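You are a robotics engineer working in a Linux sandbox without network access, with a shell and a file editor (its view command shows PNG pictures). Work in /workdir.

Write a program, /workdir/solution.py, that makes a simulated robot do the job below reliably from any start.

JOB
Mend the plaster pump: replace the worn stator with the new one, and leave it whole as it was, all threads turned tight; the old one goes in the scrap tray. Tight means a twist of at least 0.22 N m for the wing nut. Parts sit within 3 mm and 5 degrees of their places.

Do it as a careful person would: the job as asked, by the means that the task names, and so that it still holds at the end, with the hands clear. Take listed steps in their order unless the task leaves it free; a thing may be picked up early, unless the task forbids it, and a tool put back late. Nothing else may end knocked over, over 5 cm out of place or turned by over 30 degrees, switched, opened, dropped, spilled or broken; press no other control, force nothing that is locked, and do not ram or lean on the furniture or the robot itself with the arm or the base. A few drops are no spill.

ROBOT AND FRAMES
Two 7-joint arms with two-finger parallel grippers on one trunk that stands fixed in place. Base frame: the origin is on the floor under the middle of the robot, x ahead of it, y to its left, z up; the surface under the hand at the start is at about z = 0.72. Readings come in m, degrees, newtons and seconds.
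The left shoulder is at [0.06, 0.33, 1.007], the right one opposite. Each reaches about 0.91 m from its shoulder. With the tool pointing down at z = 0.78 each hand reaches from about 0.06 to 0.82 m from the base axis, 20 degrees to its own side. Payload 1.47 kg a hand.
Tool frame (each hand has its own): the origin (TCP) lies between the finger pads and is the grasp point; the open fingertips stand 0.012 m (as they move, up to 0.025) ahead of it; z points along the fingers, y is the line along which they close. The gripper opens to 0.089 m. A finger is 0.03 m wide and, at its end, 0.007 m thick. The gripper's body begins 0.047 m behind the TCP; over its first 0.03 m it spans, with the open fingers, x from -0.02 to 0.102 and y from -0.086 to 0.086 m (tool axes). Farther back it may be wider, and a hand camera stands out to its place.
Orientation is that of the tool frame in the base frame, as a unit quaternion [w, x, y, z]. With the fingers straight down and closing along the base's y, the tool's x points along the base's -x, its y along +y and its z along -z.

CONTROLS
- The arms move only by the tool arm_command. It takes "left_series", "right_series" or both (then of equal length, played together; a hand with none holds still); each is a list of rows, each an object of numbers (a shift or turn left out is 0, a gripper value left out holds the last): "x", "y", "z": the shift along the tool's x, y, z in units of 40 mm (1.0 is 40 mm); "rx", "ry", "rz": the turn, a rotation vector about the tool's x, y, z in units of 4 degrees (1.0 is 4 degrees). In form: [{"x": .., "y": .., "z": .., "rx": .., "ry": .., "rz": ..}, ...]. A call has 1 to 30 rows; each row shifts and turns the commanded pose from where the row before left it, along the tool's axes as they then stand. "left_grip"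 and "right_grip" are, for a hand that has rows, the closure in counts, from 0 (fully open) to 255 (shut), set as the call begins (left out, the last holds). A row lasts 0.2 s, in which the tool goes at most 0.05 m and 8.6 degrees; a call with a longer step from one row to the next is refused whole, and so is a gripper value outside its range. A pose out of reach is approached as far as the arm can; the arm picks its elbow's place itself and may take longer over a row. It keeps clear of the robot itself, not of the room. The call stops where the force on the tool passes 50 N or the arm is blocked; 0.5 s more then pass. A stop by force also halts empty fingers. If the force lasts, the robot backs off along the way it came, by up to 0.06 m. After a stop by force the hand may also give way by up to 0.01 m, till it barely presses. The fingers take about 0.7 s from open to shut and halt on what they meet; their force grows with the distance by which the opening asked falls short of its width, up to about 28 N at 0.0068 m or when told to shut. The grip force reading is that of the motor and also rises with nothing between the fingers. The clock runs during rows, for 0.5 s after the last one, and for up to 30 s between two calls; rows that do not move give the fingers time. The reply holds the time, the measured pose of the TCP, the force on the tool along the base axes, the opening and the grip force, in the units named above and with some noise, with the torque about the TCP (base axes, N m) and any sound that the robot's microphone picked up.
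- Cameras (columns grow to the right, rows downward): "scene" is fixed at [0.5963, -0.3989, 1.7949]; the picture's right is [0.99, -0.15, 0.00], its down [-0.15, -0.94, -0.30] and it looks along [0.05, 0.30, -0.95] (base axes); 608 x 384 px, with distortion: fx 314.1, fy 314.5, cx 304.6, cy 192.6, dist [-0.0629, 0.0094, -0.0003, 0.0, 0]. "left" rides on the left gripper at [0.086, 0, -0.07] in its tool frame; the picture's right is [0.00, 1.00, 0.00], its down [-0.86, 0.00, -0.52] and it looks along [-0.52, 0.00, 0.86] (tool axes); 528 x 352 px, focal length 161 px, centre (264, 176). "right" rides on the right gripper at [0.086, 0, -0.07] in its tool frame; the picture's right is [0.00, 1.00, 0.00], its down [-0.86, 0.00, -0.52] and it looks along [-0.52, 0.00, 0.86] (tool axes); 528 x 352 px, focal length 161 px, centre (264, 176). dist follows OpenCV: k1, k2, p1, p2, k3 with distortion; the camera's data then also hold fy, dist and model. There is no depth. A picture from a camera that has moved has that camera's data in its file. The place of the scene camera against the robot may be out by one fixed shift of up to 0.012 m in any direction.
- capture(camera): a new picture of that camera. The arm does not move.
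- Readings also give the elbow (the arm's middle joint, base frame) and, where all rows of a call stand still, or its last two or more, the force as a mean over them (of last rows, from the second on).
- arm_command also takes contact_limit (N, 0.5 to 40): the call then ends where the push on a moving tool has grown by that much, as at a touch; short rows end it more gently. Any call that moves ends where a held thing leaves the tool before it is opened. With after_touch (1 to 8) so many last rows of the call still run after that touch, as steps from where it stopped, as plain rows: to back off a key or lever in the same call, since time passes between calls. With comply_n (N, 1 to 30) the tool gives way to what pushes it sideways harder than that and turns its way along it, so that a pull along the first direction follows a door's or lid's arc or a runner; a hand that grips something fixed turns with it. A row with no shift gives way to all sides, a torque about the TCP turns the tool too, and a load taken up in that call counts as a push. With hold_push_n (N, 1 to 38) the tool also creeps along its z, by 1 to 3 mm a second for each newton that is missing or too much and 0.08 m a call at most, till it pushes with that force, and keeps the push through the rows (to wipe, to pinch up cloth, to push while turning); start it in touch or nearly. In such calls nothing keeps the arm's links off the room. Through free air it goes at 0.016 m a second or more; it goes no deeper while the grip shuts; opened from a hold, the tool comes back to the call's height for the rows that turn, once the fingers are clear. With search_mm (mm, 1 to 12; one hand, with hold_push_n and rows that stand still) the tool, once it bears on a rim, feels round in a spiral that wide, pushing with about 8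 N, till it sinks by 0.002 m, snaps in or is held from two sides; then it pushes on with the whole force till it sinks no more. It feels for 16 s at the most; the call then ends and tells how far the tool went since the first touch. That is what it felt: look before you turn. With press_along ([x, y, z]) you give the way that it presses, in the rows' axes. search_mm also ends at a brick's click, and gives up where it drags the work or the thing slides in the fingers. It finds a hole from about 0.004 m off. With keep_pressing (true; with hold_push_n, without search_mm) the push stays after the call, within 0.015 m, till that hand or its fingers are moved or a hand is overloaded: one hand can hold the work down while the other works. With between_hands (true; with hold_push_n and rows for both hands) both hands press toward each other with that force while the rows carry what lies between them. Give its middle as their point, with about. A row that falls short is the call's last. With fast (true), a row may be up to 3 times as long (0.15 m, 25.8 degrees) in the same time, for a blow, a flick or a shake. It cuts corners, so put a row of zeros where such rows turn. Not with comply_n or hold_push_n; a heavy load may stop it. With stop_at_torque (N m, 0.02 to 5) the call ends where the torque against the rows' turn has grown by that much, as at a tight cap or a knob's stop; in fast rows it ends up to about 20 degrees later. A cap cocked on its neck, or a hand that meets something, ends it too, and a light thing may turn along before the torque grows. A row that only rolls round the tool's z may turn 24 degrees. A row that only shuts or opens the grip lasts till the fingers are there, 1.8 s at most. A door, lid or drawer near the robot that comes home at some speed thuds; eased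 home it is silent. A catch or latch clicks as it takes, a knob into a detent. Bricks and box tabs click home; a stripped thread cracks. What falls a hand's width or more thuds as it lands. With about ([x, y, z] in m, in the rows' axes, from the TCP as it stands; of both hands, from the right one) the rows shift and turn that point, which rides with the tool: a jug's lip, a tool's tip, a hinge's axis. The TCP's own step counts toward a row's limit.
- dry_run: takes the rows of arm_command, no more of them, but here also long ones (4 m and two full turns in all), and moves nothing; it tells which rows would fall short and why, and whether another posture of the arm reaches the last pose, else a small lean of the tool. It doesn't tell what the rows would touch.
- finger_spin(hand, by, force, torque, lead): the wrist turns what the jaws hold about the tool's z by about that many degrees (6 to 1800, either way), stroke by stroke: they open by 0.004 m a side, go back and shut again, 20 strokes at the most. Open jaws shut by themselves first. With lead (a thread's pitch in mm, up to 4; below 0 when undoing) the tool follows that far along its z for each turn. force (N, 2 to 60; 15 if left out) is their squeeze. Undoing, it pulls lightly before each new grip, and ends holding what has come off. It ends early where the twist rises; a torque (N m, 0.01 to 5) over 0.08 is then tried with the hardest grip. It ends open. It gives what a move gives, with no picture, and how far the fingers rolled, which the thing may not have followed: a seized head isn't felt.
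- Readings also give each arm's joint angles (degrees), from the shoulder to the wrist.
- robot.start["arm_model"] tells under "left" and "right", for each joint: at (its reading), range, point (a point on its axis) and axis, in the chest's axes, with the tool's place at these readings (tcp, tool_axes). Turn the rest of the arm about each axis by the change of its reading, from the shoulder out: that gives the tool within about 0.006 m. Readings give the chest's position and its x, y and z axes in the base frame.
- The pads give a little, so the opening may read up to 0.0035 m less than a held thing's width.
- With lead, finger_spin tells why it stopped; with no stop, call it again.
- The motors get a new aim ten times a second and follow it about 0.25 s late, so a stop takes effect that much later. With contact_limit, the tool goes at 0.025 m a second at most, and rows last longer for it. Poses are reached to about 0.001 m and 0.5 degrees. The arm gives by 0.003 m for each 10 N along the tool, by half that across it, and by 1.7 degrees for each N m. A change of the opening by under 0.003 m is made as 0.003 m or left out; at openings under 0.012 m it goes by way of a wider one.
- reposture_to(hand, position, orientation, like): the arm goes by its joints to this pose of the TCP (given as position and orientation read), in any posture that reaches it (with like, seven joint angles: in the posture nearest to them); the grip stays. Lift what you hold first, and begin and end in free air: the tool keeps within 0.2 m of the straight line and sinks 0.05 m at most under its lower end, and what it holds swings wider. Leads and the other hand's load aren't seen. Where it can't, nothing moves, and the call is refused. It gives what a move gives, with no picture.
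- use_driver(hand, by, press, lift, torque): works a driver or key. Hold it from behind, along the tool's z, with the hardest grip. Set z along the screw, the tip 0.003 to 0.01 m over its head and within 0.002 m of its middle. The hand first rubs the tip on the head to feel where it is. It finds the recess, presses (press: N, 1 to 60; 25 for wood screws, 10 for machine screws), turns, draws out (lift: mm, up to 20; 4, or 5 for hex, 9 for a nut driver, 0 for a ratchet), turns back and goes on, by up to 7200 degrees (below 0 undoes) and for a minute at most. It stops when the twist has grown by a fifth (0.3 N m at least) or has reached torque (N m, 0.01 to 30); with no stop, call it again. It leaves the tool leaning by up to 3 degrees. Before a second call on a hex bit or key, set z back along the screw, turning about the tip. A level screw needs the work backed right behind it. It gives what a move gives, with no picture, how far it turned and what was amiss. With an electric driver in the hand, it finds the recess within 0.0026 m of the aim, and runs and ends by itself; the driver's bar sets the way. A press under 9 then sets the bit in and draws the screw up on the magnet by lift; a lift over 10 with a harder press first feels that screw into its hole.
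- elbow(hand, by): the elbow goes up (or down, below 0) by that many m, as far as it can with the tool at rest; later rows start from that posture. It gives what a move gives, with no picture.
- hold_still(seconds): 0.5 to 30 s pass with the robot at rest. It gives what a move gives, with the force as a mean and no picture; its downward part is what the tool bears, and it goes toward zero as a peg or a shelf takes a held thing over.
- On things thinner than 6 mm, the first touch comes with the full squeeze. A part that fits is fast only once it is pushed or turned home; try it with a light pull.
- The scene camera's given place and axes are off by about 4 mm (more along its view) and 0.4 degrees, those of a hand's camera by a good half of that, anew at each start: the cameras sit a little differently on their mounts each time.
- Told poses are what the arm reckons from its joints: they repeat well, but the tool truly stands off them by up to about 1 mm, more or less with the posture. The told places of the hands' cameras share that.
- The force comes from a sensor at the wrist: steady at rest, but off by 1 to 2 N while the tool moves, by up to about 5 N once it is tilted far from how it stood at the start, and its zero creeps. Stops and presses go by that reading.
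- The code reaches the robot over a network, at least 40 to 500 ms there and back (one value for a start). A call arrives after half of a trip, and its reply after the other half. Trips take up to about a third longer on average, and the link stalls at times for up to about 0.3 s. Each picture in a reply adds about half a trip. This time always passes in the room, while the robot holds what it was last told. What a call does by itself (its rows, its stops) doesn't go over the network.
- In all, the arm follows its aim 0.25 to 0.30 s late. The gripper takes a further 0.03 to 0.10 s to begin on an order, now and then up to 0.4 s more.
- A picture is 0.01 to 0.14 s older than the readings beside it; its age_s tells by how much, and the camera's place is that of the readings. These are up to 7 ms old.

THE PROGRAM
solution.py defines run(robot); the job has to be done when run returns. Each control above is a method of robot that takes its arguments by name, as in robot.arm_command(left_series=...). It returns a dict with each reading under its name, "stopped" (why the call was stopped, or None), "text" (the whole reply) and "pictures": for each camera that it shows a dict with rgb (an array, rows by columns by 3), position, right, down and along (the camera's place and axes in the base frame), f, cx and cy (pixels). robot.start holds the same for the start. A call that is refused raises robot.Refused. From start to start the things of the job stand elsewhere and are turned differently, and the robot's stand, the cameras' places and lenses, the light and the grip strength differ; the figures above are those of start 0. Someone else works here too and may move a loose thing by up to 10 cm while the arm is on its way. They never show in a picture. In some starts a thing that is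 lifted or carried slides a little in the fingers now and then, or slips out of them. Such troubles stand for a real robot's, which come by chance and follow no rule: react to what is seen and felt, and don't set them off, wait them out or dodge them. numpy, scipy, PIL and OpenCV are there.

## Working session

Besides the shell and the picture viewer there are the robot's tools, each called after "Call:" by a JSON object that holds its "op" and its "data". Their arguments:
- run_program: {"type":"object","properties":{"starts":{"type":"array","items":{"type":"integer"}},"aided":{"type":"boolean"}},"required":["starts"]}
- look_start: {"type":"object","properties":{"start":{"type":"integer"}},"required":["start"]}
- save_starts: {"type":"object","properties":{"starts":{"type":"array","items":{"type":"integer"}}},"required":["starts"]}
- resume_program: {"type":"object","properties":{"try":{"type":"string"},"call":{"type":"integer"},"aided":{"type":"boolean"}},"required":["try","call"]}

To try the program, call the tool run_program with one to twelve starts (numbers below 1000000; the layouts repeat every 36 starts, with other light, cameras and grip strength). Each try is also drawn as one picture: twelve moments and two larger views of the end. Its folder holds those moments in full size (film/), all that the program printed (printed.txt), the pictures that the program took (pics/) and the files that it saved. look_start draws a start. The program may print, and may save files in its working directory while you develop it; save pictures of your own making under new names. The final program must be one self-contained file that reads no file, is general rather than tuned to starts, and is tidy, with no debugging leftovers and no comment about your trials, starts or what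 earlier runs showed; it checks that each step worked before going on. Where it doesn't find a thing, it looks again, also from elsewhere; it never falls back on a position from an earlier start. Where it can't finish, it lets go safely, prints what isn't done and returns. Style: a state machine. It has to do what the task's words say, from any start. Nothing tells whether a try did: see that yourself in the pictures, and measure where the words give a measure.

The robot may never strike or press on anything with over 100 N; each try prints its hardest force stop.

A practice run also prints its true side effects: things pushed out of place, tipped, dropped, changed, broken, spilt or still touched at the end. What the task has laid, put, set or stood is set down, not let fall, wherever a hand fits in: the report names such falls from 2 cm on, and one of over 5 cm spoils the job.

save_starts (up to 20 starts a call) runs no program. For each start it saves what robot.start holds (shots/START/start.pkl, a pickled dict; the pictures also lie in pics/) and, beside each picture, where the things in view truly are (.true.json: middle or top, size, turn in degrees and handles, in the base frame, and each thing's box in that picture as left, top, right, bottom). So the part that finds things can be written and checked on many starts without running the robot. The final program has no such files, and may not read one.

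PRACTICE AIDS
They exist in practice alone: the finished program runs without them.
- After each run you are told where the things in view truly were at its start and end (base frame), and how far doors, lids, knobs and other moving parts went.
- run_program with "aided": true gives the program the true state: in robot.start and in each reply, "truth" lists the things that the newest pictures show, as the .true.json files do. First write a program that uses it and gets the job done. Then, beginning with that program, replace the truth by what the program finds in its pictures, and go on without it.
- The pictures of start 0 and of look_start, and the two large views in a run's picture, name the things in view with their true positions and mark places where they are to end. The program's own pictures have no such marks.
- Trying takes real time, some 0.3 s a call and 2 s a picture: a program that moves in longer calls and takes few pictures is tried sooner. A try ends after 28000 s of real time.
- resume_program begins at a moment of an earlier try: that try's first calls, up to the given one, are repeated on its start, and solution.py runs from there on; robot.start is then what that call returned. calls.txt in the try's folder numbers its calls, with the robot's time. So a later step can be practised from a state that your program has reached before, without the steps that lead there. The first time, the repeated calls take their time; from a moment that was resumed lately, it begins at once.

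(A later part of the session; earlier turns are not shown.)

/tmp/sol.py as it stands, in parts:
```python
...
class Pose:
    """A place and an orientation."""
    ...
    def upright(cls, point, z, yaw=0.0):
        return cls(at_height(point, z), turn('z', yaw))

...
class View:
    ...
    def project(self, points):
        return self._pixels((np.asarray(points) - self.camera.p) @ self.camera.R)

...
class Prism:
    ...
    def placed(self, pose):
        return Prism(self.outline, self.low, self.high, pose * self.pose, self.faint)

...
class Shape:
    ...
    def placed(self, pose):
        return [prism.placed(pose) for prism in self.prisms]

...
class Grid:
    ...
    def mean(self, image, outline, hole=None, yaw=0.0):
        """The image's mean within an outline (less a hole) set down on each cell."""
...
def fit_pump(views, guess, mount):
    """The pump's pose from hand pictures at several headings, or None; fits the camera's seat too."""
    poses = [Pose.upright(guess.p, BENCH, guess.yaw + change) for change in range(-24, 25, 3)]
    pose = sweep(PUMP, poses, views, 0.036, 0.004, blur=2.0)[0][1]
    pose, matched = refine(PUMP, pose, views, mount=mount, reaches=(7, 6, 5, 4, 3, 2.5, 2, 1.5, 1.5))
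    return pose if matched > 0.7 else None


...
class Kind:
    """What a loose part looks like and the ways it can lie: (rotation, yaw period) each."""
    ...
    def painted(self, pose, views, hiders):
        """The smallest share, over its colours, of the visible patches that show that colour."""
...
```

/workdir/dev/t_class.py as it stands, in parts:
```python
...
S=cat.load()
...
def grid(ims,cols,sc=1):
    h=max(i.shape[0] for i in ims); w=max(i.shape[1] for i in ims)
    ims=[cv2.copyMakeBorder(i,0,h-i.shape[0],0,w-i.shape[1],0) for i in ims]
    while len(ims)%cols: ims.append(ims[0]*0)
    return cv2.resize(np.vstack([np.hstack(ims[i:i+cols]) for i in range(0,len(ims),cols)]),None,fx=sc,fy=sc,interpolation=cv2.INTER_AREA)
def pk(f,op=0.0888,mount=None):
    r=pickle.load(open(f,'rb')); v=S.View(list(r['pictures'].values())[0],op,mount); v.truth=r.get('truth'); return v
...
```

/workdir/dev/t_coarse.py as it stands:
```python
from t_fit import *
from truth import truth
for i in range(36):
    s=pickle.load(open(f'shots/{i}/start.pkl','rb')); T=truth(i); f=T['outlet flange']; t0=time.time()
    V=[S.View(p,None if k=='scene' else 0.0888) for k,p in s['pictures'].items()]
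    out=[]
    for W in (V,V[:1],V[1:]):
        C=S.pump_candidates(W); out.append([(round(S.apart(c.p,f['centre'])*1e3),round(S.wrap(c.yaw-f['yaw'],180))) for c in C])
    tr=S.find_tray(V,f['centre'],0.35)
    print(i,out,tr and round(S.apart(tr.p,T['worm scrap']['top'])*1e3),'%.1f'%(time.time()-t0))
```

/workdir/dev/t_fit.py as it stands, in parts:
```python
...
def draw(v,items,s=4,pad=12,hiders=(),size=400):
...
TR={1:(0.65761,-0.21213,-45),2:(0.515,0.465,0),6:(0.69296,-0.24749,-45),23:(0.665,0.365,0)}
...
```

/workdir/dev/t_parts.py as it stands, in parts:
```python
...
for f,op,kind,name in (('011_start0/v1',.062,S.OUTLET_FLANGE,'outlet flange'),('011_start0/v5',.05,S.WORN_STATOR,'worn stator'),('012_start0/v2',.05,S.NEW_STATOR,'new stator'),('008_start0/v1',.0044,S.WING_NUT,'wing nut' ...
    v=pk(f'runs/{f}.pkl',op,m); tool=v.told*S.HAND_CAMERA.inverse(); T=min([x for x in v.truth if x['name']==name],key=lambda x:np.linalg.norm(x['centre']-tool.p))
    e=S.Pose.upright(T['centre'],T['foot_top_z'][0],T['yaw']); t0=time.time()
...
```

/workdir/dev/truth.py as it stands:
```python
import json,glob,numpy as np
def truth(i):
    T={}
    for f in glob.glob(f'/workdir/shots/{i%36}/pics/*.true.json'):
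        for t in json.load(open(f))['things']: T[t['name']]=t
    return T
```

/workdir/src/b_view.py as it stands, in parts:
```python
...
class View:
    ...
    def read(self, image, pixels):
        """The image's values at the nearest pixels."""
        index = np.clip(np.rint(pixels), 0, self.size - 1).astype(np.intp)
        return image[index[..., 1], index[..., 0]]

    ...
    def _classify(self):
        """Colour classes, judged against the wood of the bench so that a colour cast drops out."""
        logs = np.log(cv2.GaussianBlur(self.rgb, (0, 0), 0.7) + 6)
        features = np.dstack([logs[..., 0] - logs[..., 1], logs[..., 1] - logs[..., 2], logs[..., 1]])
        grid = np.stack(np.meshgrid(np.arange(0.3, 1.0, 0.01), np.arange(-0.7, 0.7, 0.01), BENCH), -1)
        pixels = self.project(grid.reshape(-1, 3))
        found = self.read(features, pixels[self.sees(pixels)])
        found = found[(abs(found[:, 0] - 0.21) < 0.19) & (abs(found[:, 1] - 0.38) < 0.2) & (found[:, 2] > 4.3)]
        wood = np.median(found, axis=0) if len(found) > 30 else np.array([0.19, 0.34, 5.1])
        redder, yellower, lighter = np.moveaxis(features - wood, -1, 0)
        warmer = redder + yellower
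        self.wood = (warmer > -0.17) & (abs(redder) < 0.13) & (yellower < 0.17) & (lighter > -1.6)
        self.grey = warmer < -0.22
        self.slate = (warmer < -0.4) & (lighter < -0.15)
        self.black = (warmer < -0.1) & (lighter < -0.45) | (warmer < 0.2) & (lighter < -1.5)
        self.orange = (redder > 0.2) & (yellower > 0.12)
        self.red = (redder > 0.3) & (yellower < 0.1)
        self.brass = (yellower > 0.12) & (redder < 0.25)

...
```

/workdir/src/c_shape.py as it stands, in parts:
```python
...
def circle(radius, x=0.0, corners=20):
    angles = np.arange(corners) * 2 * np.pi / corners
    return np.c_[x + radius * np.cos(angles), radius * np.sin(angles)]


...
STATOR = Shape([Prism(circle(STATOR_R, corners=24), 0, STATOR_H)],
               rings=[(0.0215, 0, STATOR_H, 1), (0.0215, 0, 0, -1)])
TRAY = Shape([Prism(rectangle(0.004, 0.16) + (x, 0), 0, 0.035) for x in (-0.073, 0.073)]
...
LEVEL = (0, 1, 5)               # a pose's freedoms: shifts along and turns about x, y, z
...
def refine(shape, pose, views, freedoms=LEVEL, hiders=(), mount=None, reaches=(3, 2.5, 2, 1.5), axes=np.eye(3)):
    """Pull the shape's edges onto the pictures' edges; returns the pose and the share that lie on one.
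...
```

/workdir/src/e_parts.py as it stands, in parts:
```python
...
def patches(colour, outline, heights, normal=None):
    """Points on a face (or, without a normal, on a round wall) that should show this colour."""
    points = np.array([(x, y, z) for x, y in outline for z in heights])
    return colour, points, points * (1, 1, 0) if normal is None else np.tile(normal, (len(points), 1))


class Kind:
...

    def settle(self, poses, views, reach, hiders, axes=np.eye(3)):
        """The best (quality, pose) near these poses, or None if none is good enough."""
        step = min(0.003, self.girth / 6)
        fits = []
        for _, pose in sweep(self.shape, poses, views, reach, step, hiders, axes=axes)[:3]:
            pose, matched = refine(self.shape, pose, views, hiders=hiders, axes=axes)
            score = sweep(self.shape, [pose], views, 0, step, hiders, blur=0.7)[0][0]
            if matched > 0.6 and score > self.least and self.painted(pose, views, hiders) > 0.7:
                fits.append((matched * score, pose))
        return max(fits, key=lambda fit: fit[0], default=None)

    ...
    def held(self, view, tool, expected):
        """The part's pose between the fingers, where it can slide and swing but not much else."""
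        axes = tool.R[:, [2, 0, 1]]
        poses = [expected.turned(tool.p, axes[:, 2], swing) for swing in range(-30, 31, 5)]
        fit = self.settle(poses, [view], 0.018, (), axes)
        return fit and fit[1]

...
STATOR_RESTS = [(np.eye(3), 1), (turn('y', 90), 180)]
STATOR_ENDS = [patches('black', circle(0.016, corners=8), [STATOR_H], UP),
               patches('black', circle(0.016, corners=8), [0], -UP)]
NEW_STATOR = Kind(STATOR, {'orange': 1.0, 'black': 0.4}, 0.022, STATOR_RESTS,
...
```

```bash
cd /workdir; python3 - <<'E'
import re
def sub(f,a,b):
    s=open(f).read(); assert s.count(a)==1,(f,a,s.count(a)); open(f,'w').write(s.replace(a,b))
sub('src/c_shape.py',"rings=[(0.0215, 0, STATOR_H, 1), (0.0215, 0, 0, -1)])","rings=[(radius, 0, z, facing) for radius in (0.0218, 0.0118) for z, facing in ((STATOR_H, 1), (0, -1))])")
sub('src/b_view.py',"        self.orange = (redder","        self.dull = self.grey | self.black\n        self.orange = (redder")
sub('src/e_parts.py',"""STATOR_ENDS = [patches('black', circle(0.016, corners=8), [STATOR_H], UP),
               patches('black', circle(0.016, corners=8), [0], -UP)]""","""STATOR_ENDS = [patches('dull', circle(0.016, corners=8), [STATOR_H], UP),
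               patches('dull', circle(0.016, corners=8), [0], -UP)]""")
sub('src/e_parts.py',"""    def settle(self, poses, views, reach, hiders, axes=np.eye(3)):""","""    def settle(self, poses, views, reach, hiders, freedoms=LEVEL, axes=np.eye(3)):""")
sub('src/e_parts.py',"refine(self.shape, pose, views, hiders=hiders, axes=axes)","refine(self.shape, pose, views, freedoms, hiders, axes=axes)")
sub('src/e_parts.py',"self.settle(poses, [view], 0.018, (), axes)","self.settle(poses, [view], 0.018, (), (0, 1, 2, 5), axes)")
sub('dev/t_parts.py',"v=pk(f'runs/{f}.pkl',op,m); tool=","v=pk(f'runs/{f}.pkl',op+0.012,m); tool=")
E
cd /workdir; python3 dev/t_parts.py; python3 dev/t_coarse.py | awk '{print $1,$(NF-1),$NF}' | tr '\n' ';'
```

```text
1 new 6 none 2.3s
1 new 3 none 1.1s
1 new 1 [2.  2.1 0. ] yaw 28.6 lean 0 m 0.86 sc 0.75 paint 0.83 0.5s
1 new 1 none 0.4s
2 new 6 [-0.1 -1.8  0. ] yaw 53.7 lean 0 m 0.88 sc 0.74 paint 0.86 2.1s
2 new 3 [-0.2 -1.8  0. ] yaw 56.1 lean 0 m 0.85 sc 0.73 paint 0.88 1.1s
2 new 1 [ 0.  -1.7  0. ] yaw 57.7 lean 0 m 0.92 sc 0.69 paint 1.00 0.4s
2 new 1 none 0.5s
6 new 6 none 2.3s
6 new 3 none 1.1s
6 new 1 none 0.5s
6 new 1 none 0.5s
23 new 6 [-0.1 -2.1  0. ] yaw -52.6 lean 0 m 0.94 sc 0.75 paint 0.98 2.4s
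23 new 3 [ 0.  -2.1  0. ] yaw -53.6 lean 0 m 0.92 sc 0.73 paint 0.96 1.1s
23 new 1 [ 0.1 -1.9  0. ] yaw -46.8 lean 0 m 1.00 sc 0.69 paint 1.00 0.5s
23 new 1 [ 0.2 -2.5  0. ] yaw -53.7 lean 0 m 0.86 sc 0.75 paint 0.88 0.5s
010_start0/v0b nut [ 0.8 -2.2  0.5] yaw -0.5 lean 0 m 0.90 sc 0.44 paint 1.00 1.1s
010_start0/v1b nut [ 0.7 -1.5  0.5] yaw -0.3 lean 0 m 0.95 sc 0.45 paint 1.00 1.1s
010_start0/v1a nut [ 0.3 -1.4  0.5] yaw -0.3 lean 0 m 0.89 sc 0.47 paint 1.00 1.1s
010_start0/v2 nut [ 0.5 -2.4  0.5] yaw -0.4 lean 0 m 0.91 sc 0.40 paint 1.00 0.8s
011_start0/v2 nut [ 1.2 -1.2  0.5] yaw -1.0 lean 0 m 0.90 sc 0.54 paint 1.00 1.1s
011_start0/v2 flange [-0.1 -0.9  0. ] yaw -0.0 lean 0 m 0.78 sc 0.67 paint 1.00 0.7s
011_start0/v3 nut [ 0.5 -2.4  0.5] yaw 0.3 lean 0 m 0.93 sc 0.41 paint 1.00 0.9s
011_start0/v3 flange [-0.1 -2.1  0. ] yaw -0.1 lean 0 m 0.95 sc 0.68 paint 1.00 0.7s
012_start0/v1 nut [ 0.1 -1.9  0.5] yaw 1.7 lean 0 m 0.96 sc 0.37 paint 1.00 0.8s
012_start0/v1 flange [-0.1 -1.9  0. ] yaw -0.1 lean 0 m 0.86 sc 0.69 paint 1.00 0.7s
012_start0/v5 nut [ 0.5 -1.6  0.5] yaw -0.5 lean 0 m 0.96 sc 0.48 paint 1.00 1.0s
012_start0/v5 flange none 0.6s
009_start0/v2 nut [-0.5 -0.6 -0. ] yaw -1.7 lean 59 m 0.81 sc 0.32 paint 1.00 0.5s
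003_start0/v1 nut none 0.0s
003_start0/v1 flange none 0.5s
011_start0/v1 [ 0.4 -1.3  0.9] 0.6183972271846885 0.8307086614173228 0.532001231237046 0.06609511375427246
011_start0/v5 [-0.7 -1.   1.9] 0.2854756174668223 0.9743589743589743 0.7070497219694307 0.05973362922668457
012_start0/v2 [ 0.3 -1.6  0.9] 0.5392396465626333 0.8552631578947368 0.7373171660965642 0.059151649475097656
008_start0/v1 [ 16.1 -17.   -5.9] 21.921924009218053 0.6891891891891891 0.2554962847247285 0.07728791236877441
009_start0/v0 [-15.4 -14.8  -3.1] 33.623424908294695 0.7901234567901234 0.26340148043295214 0.07596111297607422
0 3 1.1;1 2 1.1;2 2 1.1;3 3 1.1;4 4 1.1;5 7 1.1;6 5 1.1;7 6 1.1;8 5 1.1;9 3 1.1;10 4 1.1;11 2 1.1;12 6 1.1;13 3 1.1;14 1 1.0;15 5 1.0;16 6 1.0;17 4 1.0;18 6 1.1;19 9 1.1;20 1 1.1;21 2 1.1;22 1 1.1;23 4 1.1;24 4 1.1;25 4 1.1;26 5 1.1;27 5 1.1;28 4 1.1;29 8 1.1;30 2 1.1;31 1 1.1;32 1 1.1;33 11 1.1;34 4 1.1;35 5 1.1;
```

View /tmp/b.png

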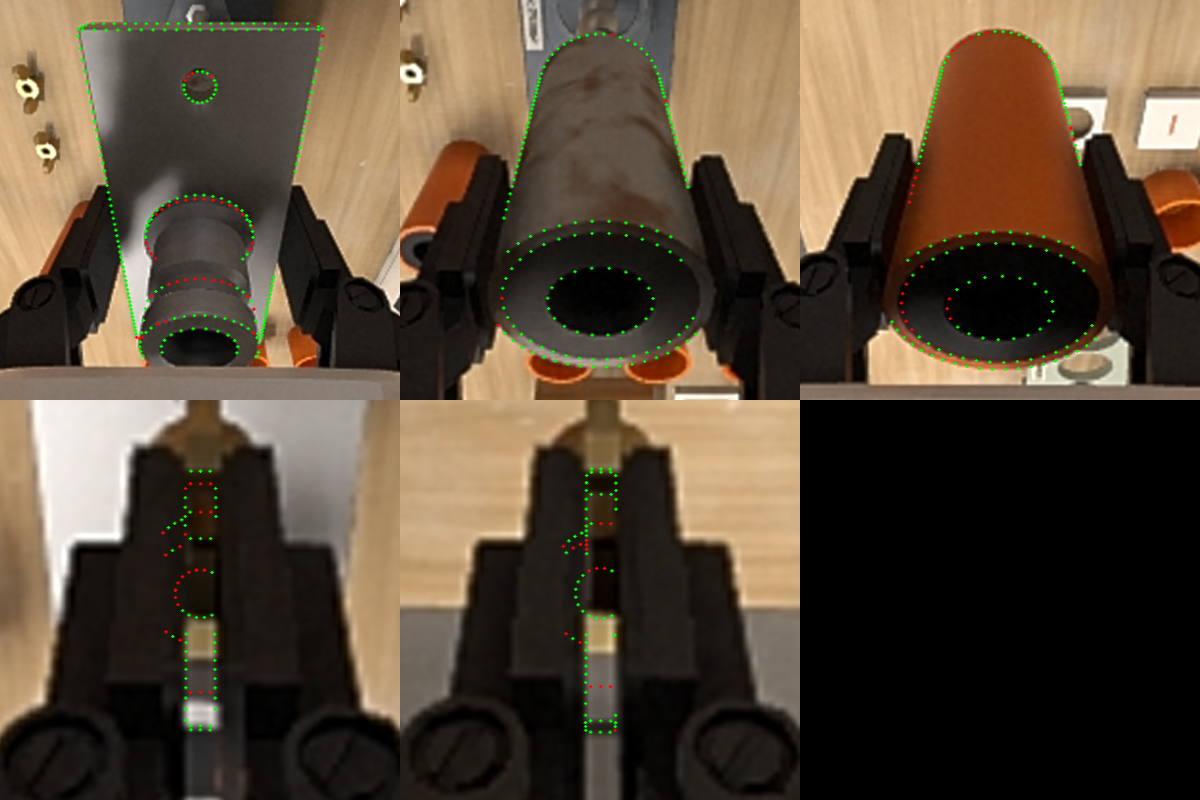

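```bash
cd /workdir; cat > dev/t_st2.py <<'E'
from t_fit import *
from truth import truth
ims=[]
for st in (1,6):
    t=TR[st]
    V=[pk(f'runs/015_start{st}/{n}.pkl') for n in ['s1','s2','s0','c0','c1','c2']]; m=np.zeros(6); P=S.fit_pump(V,S.Pose.upright(t,0.72,t[2]),m)
    p=S.Pose.upright(truth(st)['new stator']['centre'],0.72); h=S.PUMP.placed(P)
    p,q=S.refine(S.STATOR,p,V,hiders=h)
    for c,pts,nr in S.NEW_STATOR.paint[::2]:
        k=S.Kind(S.STATOR,{},0.02,[],[(c,pts,nr)],0); print(st,c,[round(float(k.painted(p,[v],h)),2) for v in V],q)
    for v in V:
        ims.append(draw(v,[(S.STATOR,p)],hiders=h,size=260))
        print(v.read(v.rgb,v.project(p(S.STATOR_ENDS[0][1]))).mean(0).round(),v.read(v.rgb,v.project(p((0.06,0.0,0)))).round(),end=' | ')
    print()
cv2.imwrite('/tmp/a.png',grid(ims,6))
E
python3 dev/t_st2.py
```

```text
1 dull [0.33, 0.5, 1.0, 0.8, 1.0, 1.0] 0.9346049046321526
1 orange [1.0, 1.0, 1.0, 1.0, 1.0, 1.0] 0.9346049046321526
[60. 49. 43.] [238. 166. 107.] | [65. 55. 50.] [255. 179. 124.] | [182. 152. 113.] [177. 146. 108.] | [56. 51. 48.] [143.  63.  15.] | [57. 51. 46.] [219. 170. 123.] | [62. 58. 56.] [64. 62. 60.] | 
6 dull [0.12, 0.62, 1.0, 1.0, 0.88, 1.0] 0.8387096774193549
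6 orange [0.83, 1.0, 1.0, 1.0, 1.0, 1.0] 0.8387096774193549
[58. 44. 40.] [214. 169. 129.] | [55. 45. 42.] [5. 6. 3.] | [47. 45. 45.] [52. 51. 52.] | [48. 46. 46.] [12. 11. 12.] | [42. 36. 35.] [190. 161. 124.] | [50. 49. 50.] [197. 168. 131.] | 
```

View /tmp/a.png

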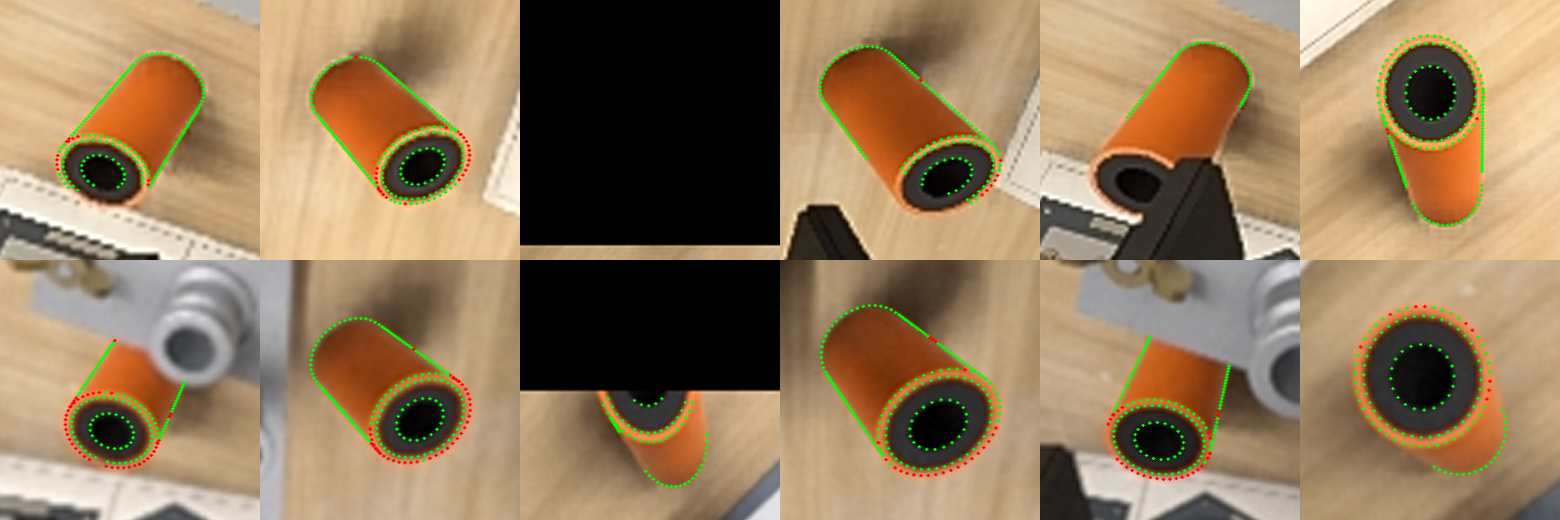

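```bash
cd /workdir; python3 - <<'E'
def sub(f,a,b):
    s=open(f).read(); assert s.count(a)==1,(f,a,s.count(a)); open(f,'w').write(s.replace(a,b))
sub('src/b_view.py',"(warmer < 0.2) & (lighter < -1.5)","(warmer < 0.25) & (lighter < -0.85)")
E
python3 dev/t_parts.py | head -16
python3 - <<'E'
import sys; sys.path.insert(0,'/workdir/dev')
from truth import truth
import numpy as np
for i in range(36):
    T=truth(i); f=T['outlet flange']; c=np.array(f['centre'][:2]); sh=np.array([0.06,0.33 if c[1]>0 else -0.33]); u=np.array([np.cos(np.radians(f['yaw'])),np.sin(np.radians(f['yaw']))])
    n=np.array(T['new stator']['centre'][:2]); t=np.array(T['worm scrap']['top'][:2])
    print(i,c,f['yaw'],'far nut %.3f'%max(np.linalg.norm(c+s*0.058*u-sh) for s in(1,-1)),'new %.3f'%np.linalg.norm(n-sh),'tray %.3f'%np.linalg.norm(t-sh),end=' | ' if i%2==0 else '\n')
E
```

```text
1 new 6 [1.4 0.9 0. ] yaw 30.1 lean 0 m 0.93 sc 0.78 paint 1.00 2.6s
1 new 3 [1.7 1.1 0. ] yaw 28.5 lean 0 m 0.89 sc 0.76 paint 1.00 1.2s
1 new 1 [1.9 2.3 0. ] yaw 26.2 lean 0 m 0.88 sc 0.75 paint 1.00 0.5s
1 new 1 [1.8 0.6 0. ] yaw 30.3 lean 0 m 0.83 sc 0.78 paint 1.00 0.5s
2 new 6 [-0.1 -1.8  0. ] yaw 53.7 lean 0 m 0.88 sc 0.74 paint 1.00 2.6s
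2 new 3 [-0.2 -1.8  0. ] yaw 56.1 lean 0 m 0.85 sc 0.73 paint 1.00 1.2s
2 new 1 [ 0.  -1.7  0. ] yaw 57.2 lean 0 m 0.91 sc 0.69 paint 1.00 0.5s
2 new 1 [ 0.1 -2.3  0. ] yaw 49.6 lean 0 m 0.84 sc 0.79 paint 1.00 0.5s
6 new 6 [0.2 1.7 0. ] yaw 20.9 lean 0 m 0.84 sc 0.76 paint 0.97 2.5s
6 new 3 [0.2 2.1 0. ] yaw 21.7 lean 0 m 0.79 sc 0.73 paint 0.93 1.1s
6 new 1 [1.3 3.  0. ] yaw 27.2 lean 0 m 0.71 sc 0.69 paint 0.75 0.5s
6 new 1 [0.7 2.  0. ] yaw 24.4 lean 0 m 0.78 sc 0.76 paint 0.88 0.5s
23 new 6 [-0.1 -2.1  0. ] yaw -52.6 lean 0 m 0.94 sc 0.75 paint 1.00 2.4s
23 new 3 [ 0.  -2.1  0. ] yaw -53.6 lean 0 m 0.92 sc 0.73 paint 1.00 1.1s
23 new 1 [ 0.1 -1.9  0. ] yaw -46.8 lean 0 m 1.00 sc 0.69 paint 1.00 0.5s
23 new 1 [ 0.2 -2.5  0. ] yaw -53.7 lean 0 m 0.86 sc 0.75 paint 1.00 0.5s
0 [ 0.658 -0.141] -45.0 far nut 0.656 new 0.623 tray 0.446 | 1 [ 0.658 -0.212] -45.0 far nut 0.644 new 0.803 tray 0.509
2 [0.515 0.465] 0.0 far nut 0.530 new 0.441 tray 0.256 | 3 [0.615 0.215] 0.0 far nut 0.624 new 0.614 tray 0.397
4 [ 0.658 -0.141] -45.0 far nut 0.656 new 0.757 tray 0.537 | 5 [ 0.658 -0.141] -45.0 far nut 0.656 new 0.578 tray 0.695
6 [ 0.693 -0.247] -45.0 far nut 0.675 new 0.746 tray 0.504 | 7 [ 0.658 -0.141] -45.0 far nut 0.656 new 0.720 tray 0.618
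8 [0.565 0.415] 0.0 far nut 0.569 new 0.666 tray 0.284 | 9 [ 0.658 -0.141] -45.0 far nut 0.656 new 0.585 tray 0.634
10 [ 0.658 -0.212] -45.0 far nut 0.644 new 0.598 tray 0.533 | 11 [0.615 0.315] 0.0 far nut 0.613 new 0.694 tray 0.359
12 [ 0.658 -0.141] -45.0 far nut 0.656 new 0.670 tray 0.565 | 13 [ 0.658 -0.141] -45.0 far nut 0.656 new 0.726 tray 0.512
14 [0.565 0.415] 0.0 far nut 0.569 new 0.652 tray 0.315 | 15 [0.565 0.415] 0.0 far nut 0.569 new 0.668 tray 0.315
16 [ 0.658 -0.212] -45.0 far nut 0.644 new 0.725 tray 0.589 | 17 [ 0.658 -0.212] -45.0 far nut 0.644 new 0.693 tray 0.423
18 [0.615 0.265] 0.0 far nut 0.616 new 0.637 tray 0.369 | 19 [ 0.658 -0.141] -45.0 far nut 0.656 new 0.768 tray 0.545
20 [ 0.658 -0.141] -45.0 far nut 0.656 new 0.568 tray 0.507 | 21 [0.615 0.265] 0.0 far nut 0.616 new 0.628 tray 0.392
22 [0.515 0.465] 0.0 far nut 0.530 new 0.506 tray 0.341 | 23 [0.665 0.365] 0.0 far nut 0.664 new 0.615 tray 0.393
24 [0.515 0.465] 0.0 far nut 0.530 new 0.480 tray 0.256 | 25 [ 0.658 -0.141] -45.0 far nut 0.656 new 0.767 tray 0.669
26 [0.615 0.215] 0.0 far nut 0.624 new 0.666 tray 0.341 | 27 [0.565 0.365] 0.0 far nut 0.564 new 0.451 tray 0.291
28 [ 0.658 -0.141] -45.0 far nut 0.656 new 0.691 tray 0.532 | 29 [ 0.658 -0.141] -45.0 far nut 0.656 new 0.534 tray 0.461
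30 [ 0.658 -0.141] -45.0 far nut 0.656 new 0.731 tray 0.533 | 31 [0.615 0.215] 0.0 far nut 0.624 new 0.742 tray 0.363
32 [0.615 0.415] 0.0 far nut 0.619 new 0.593 tray 0.339 | 33 [ 0.658 -0.141] -45.0 far nut 0.656 new 0.507 tray 0.576
34 [ 0.658 -0.212] -45.0 far nut 0.644 new 0.729 tray 0.431 | 35 [ 0.658 -0.141] -45.0 far nut 0.656 new 0.520 tray 0.472
```

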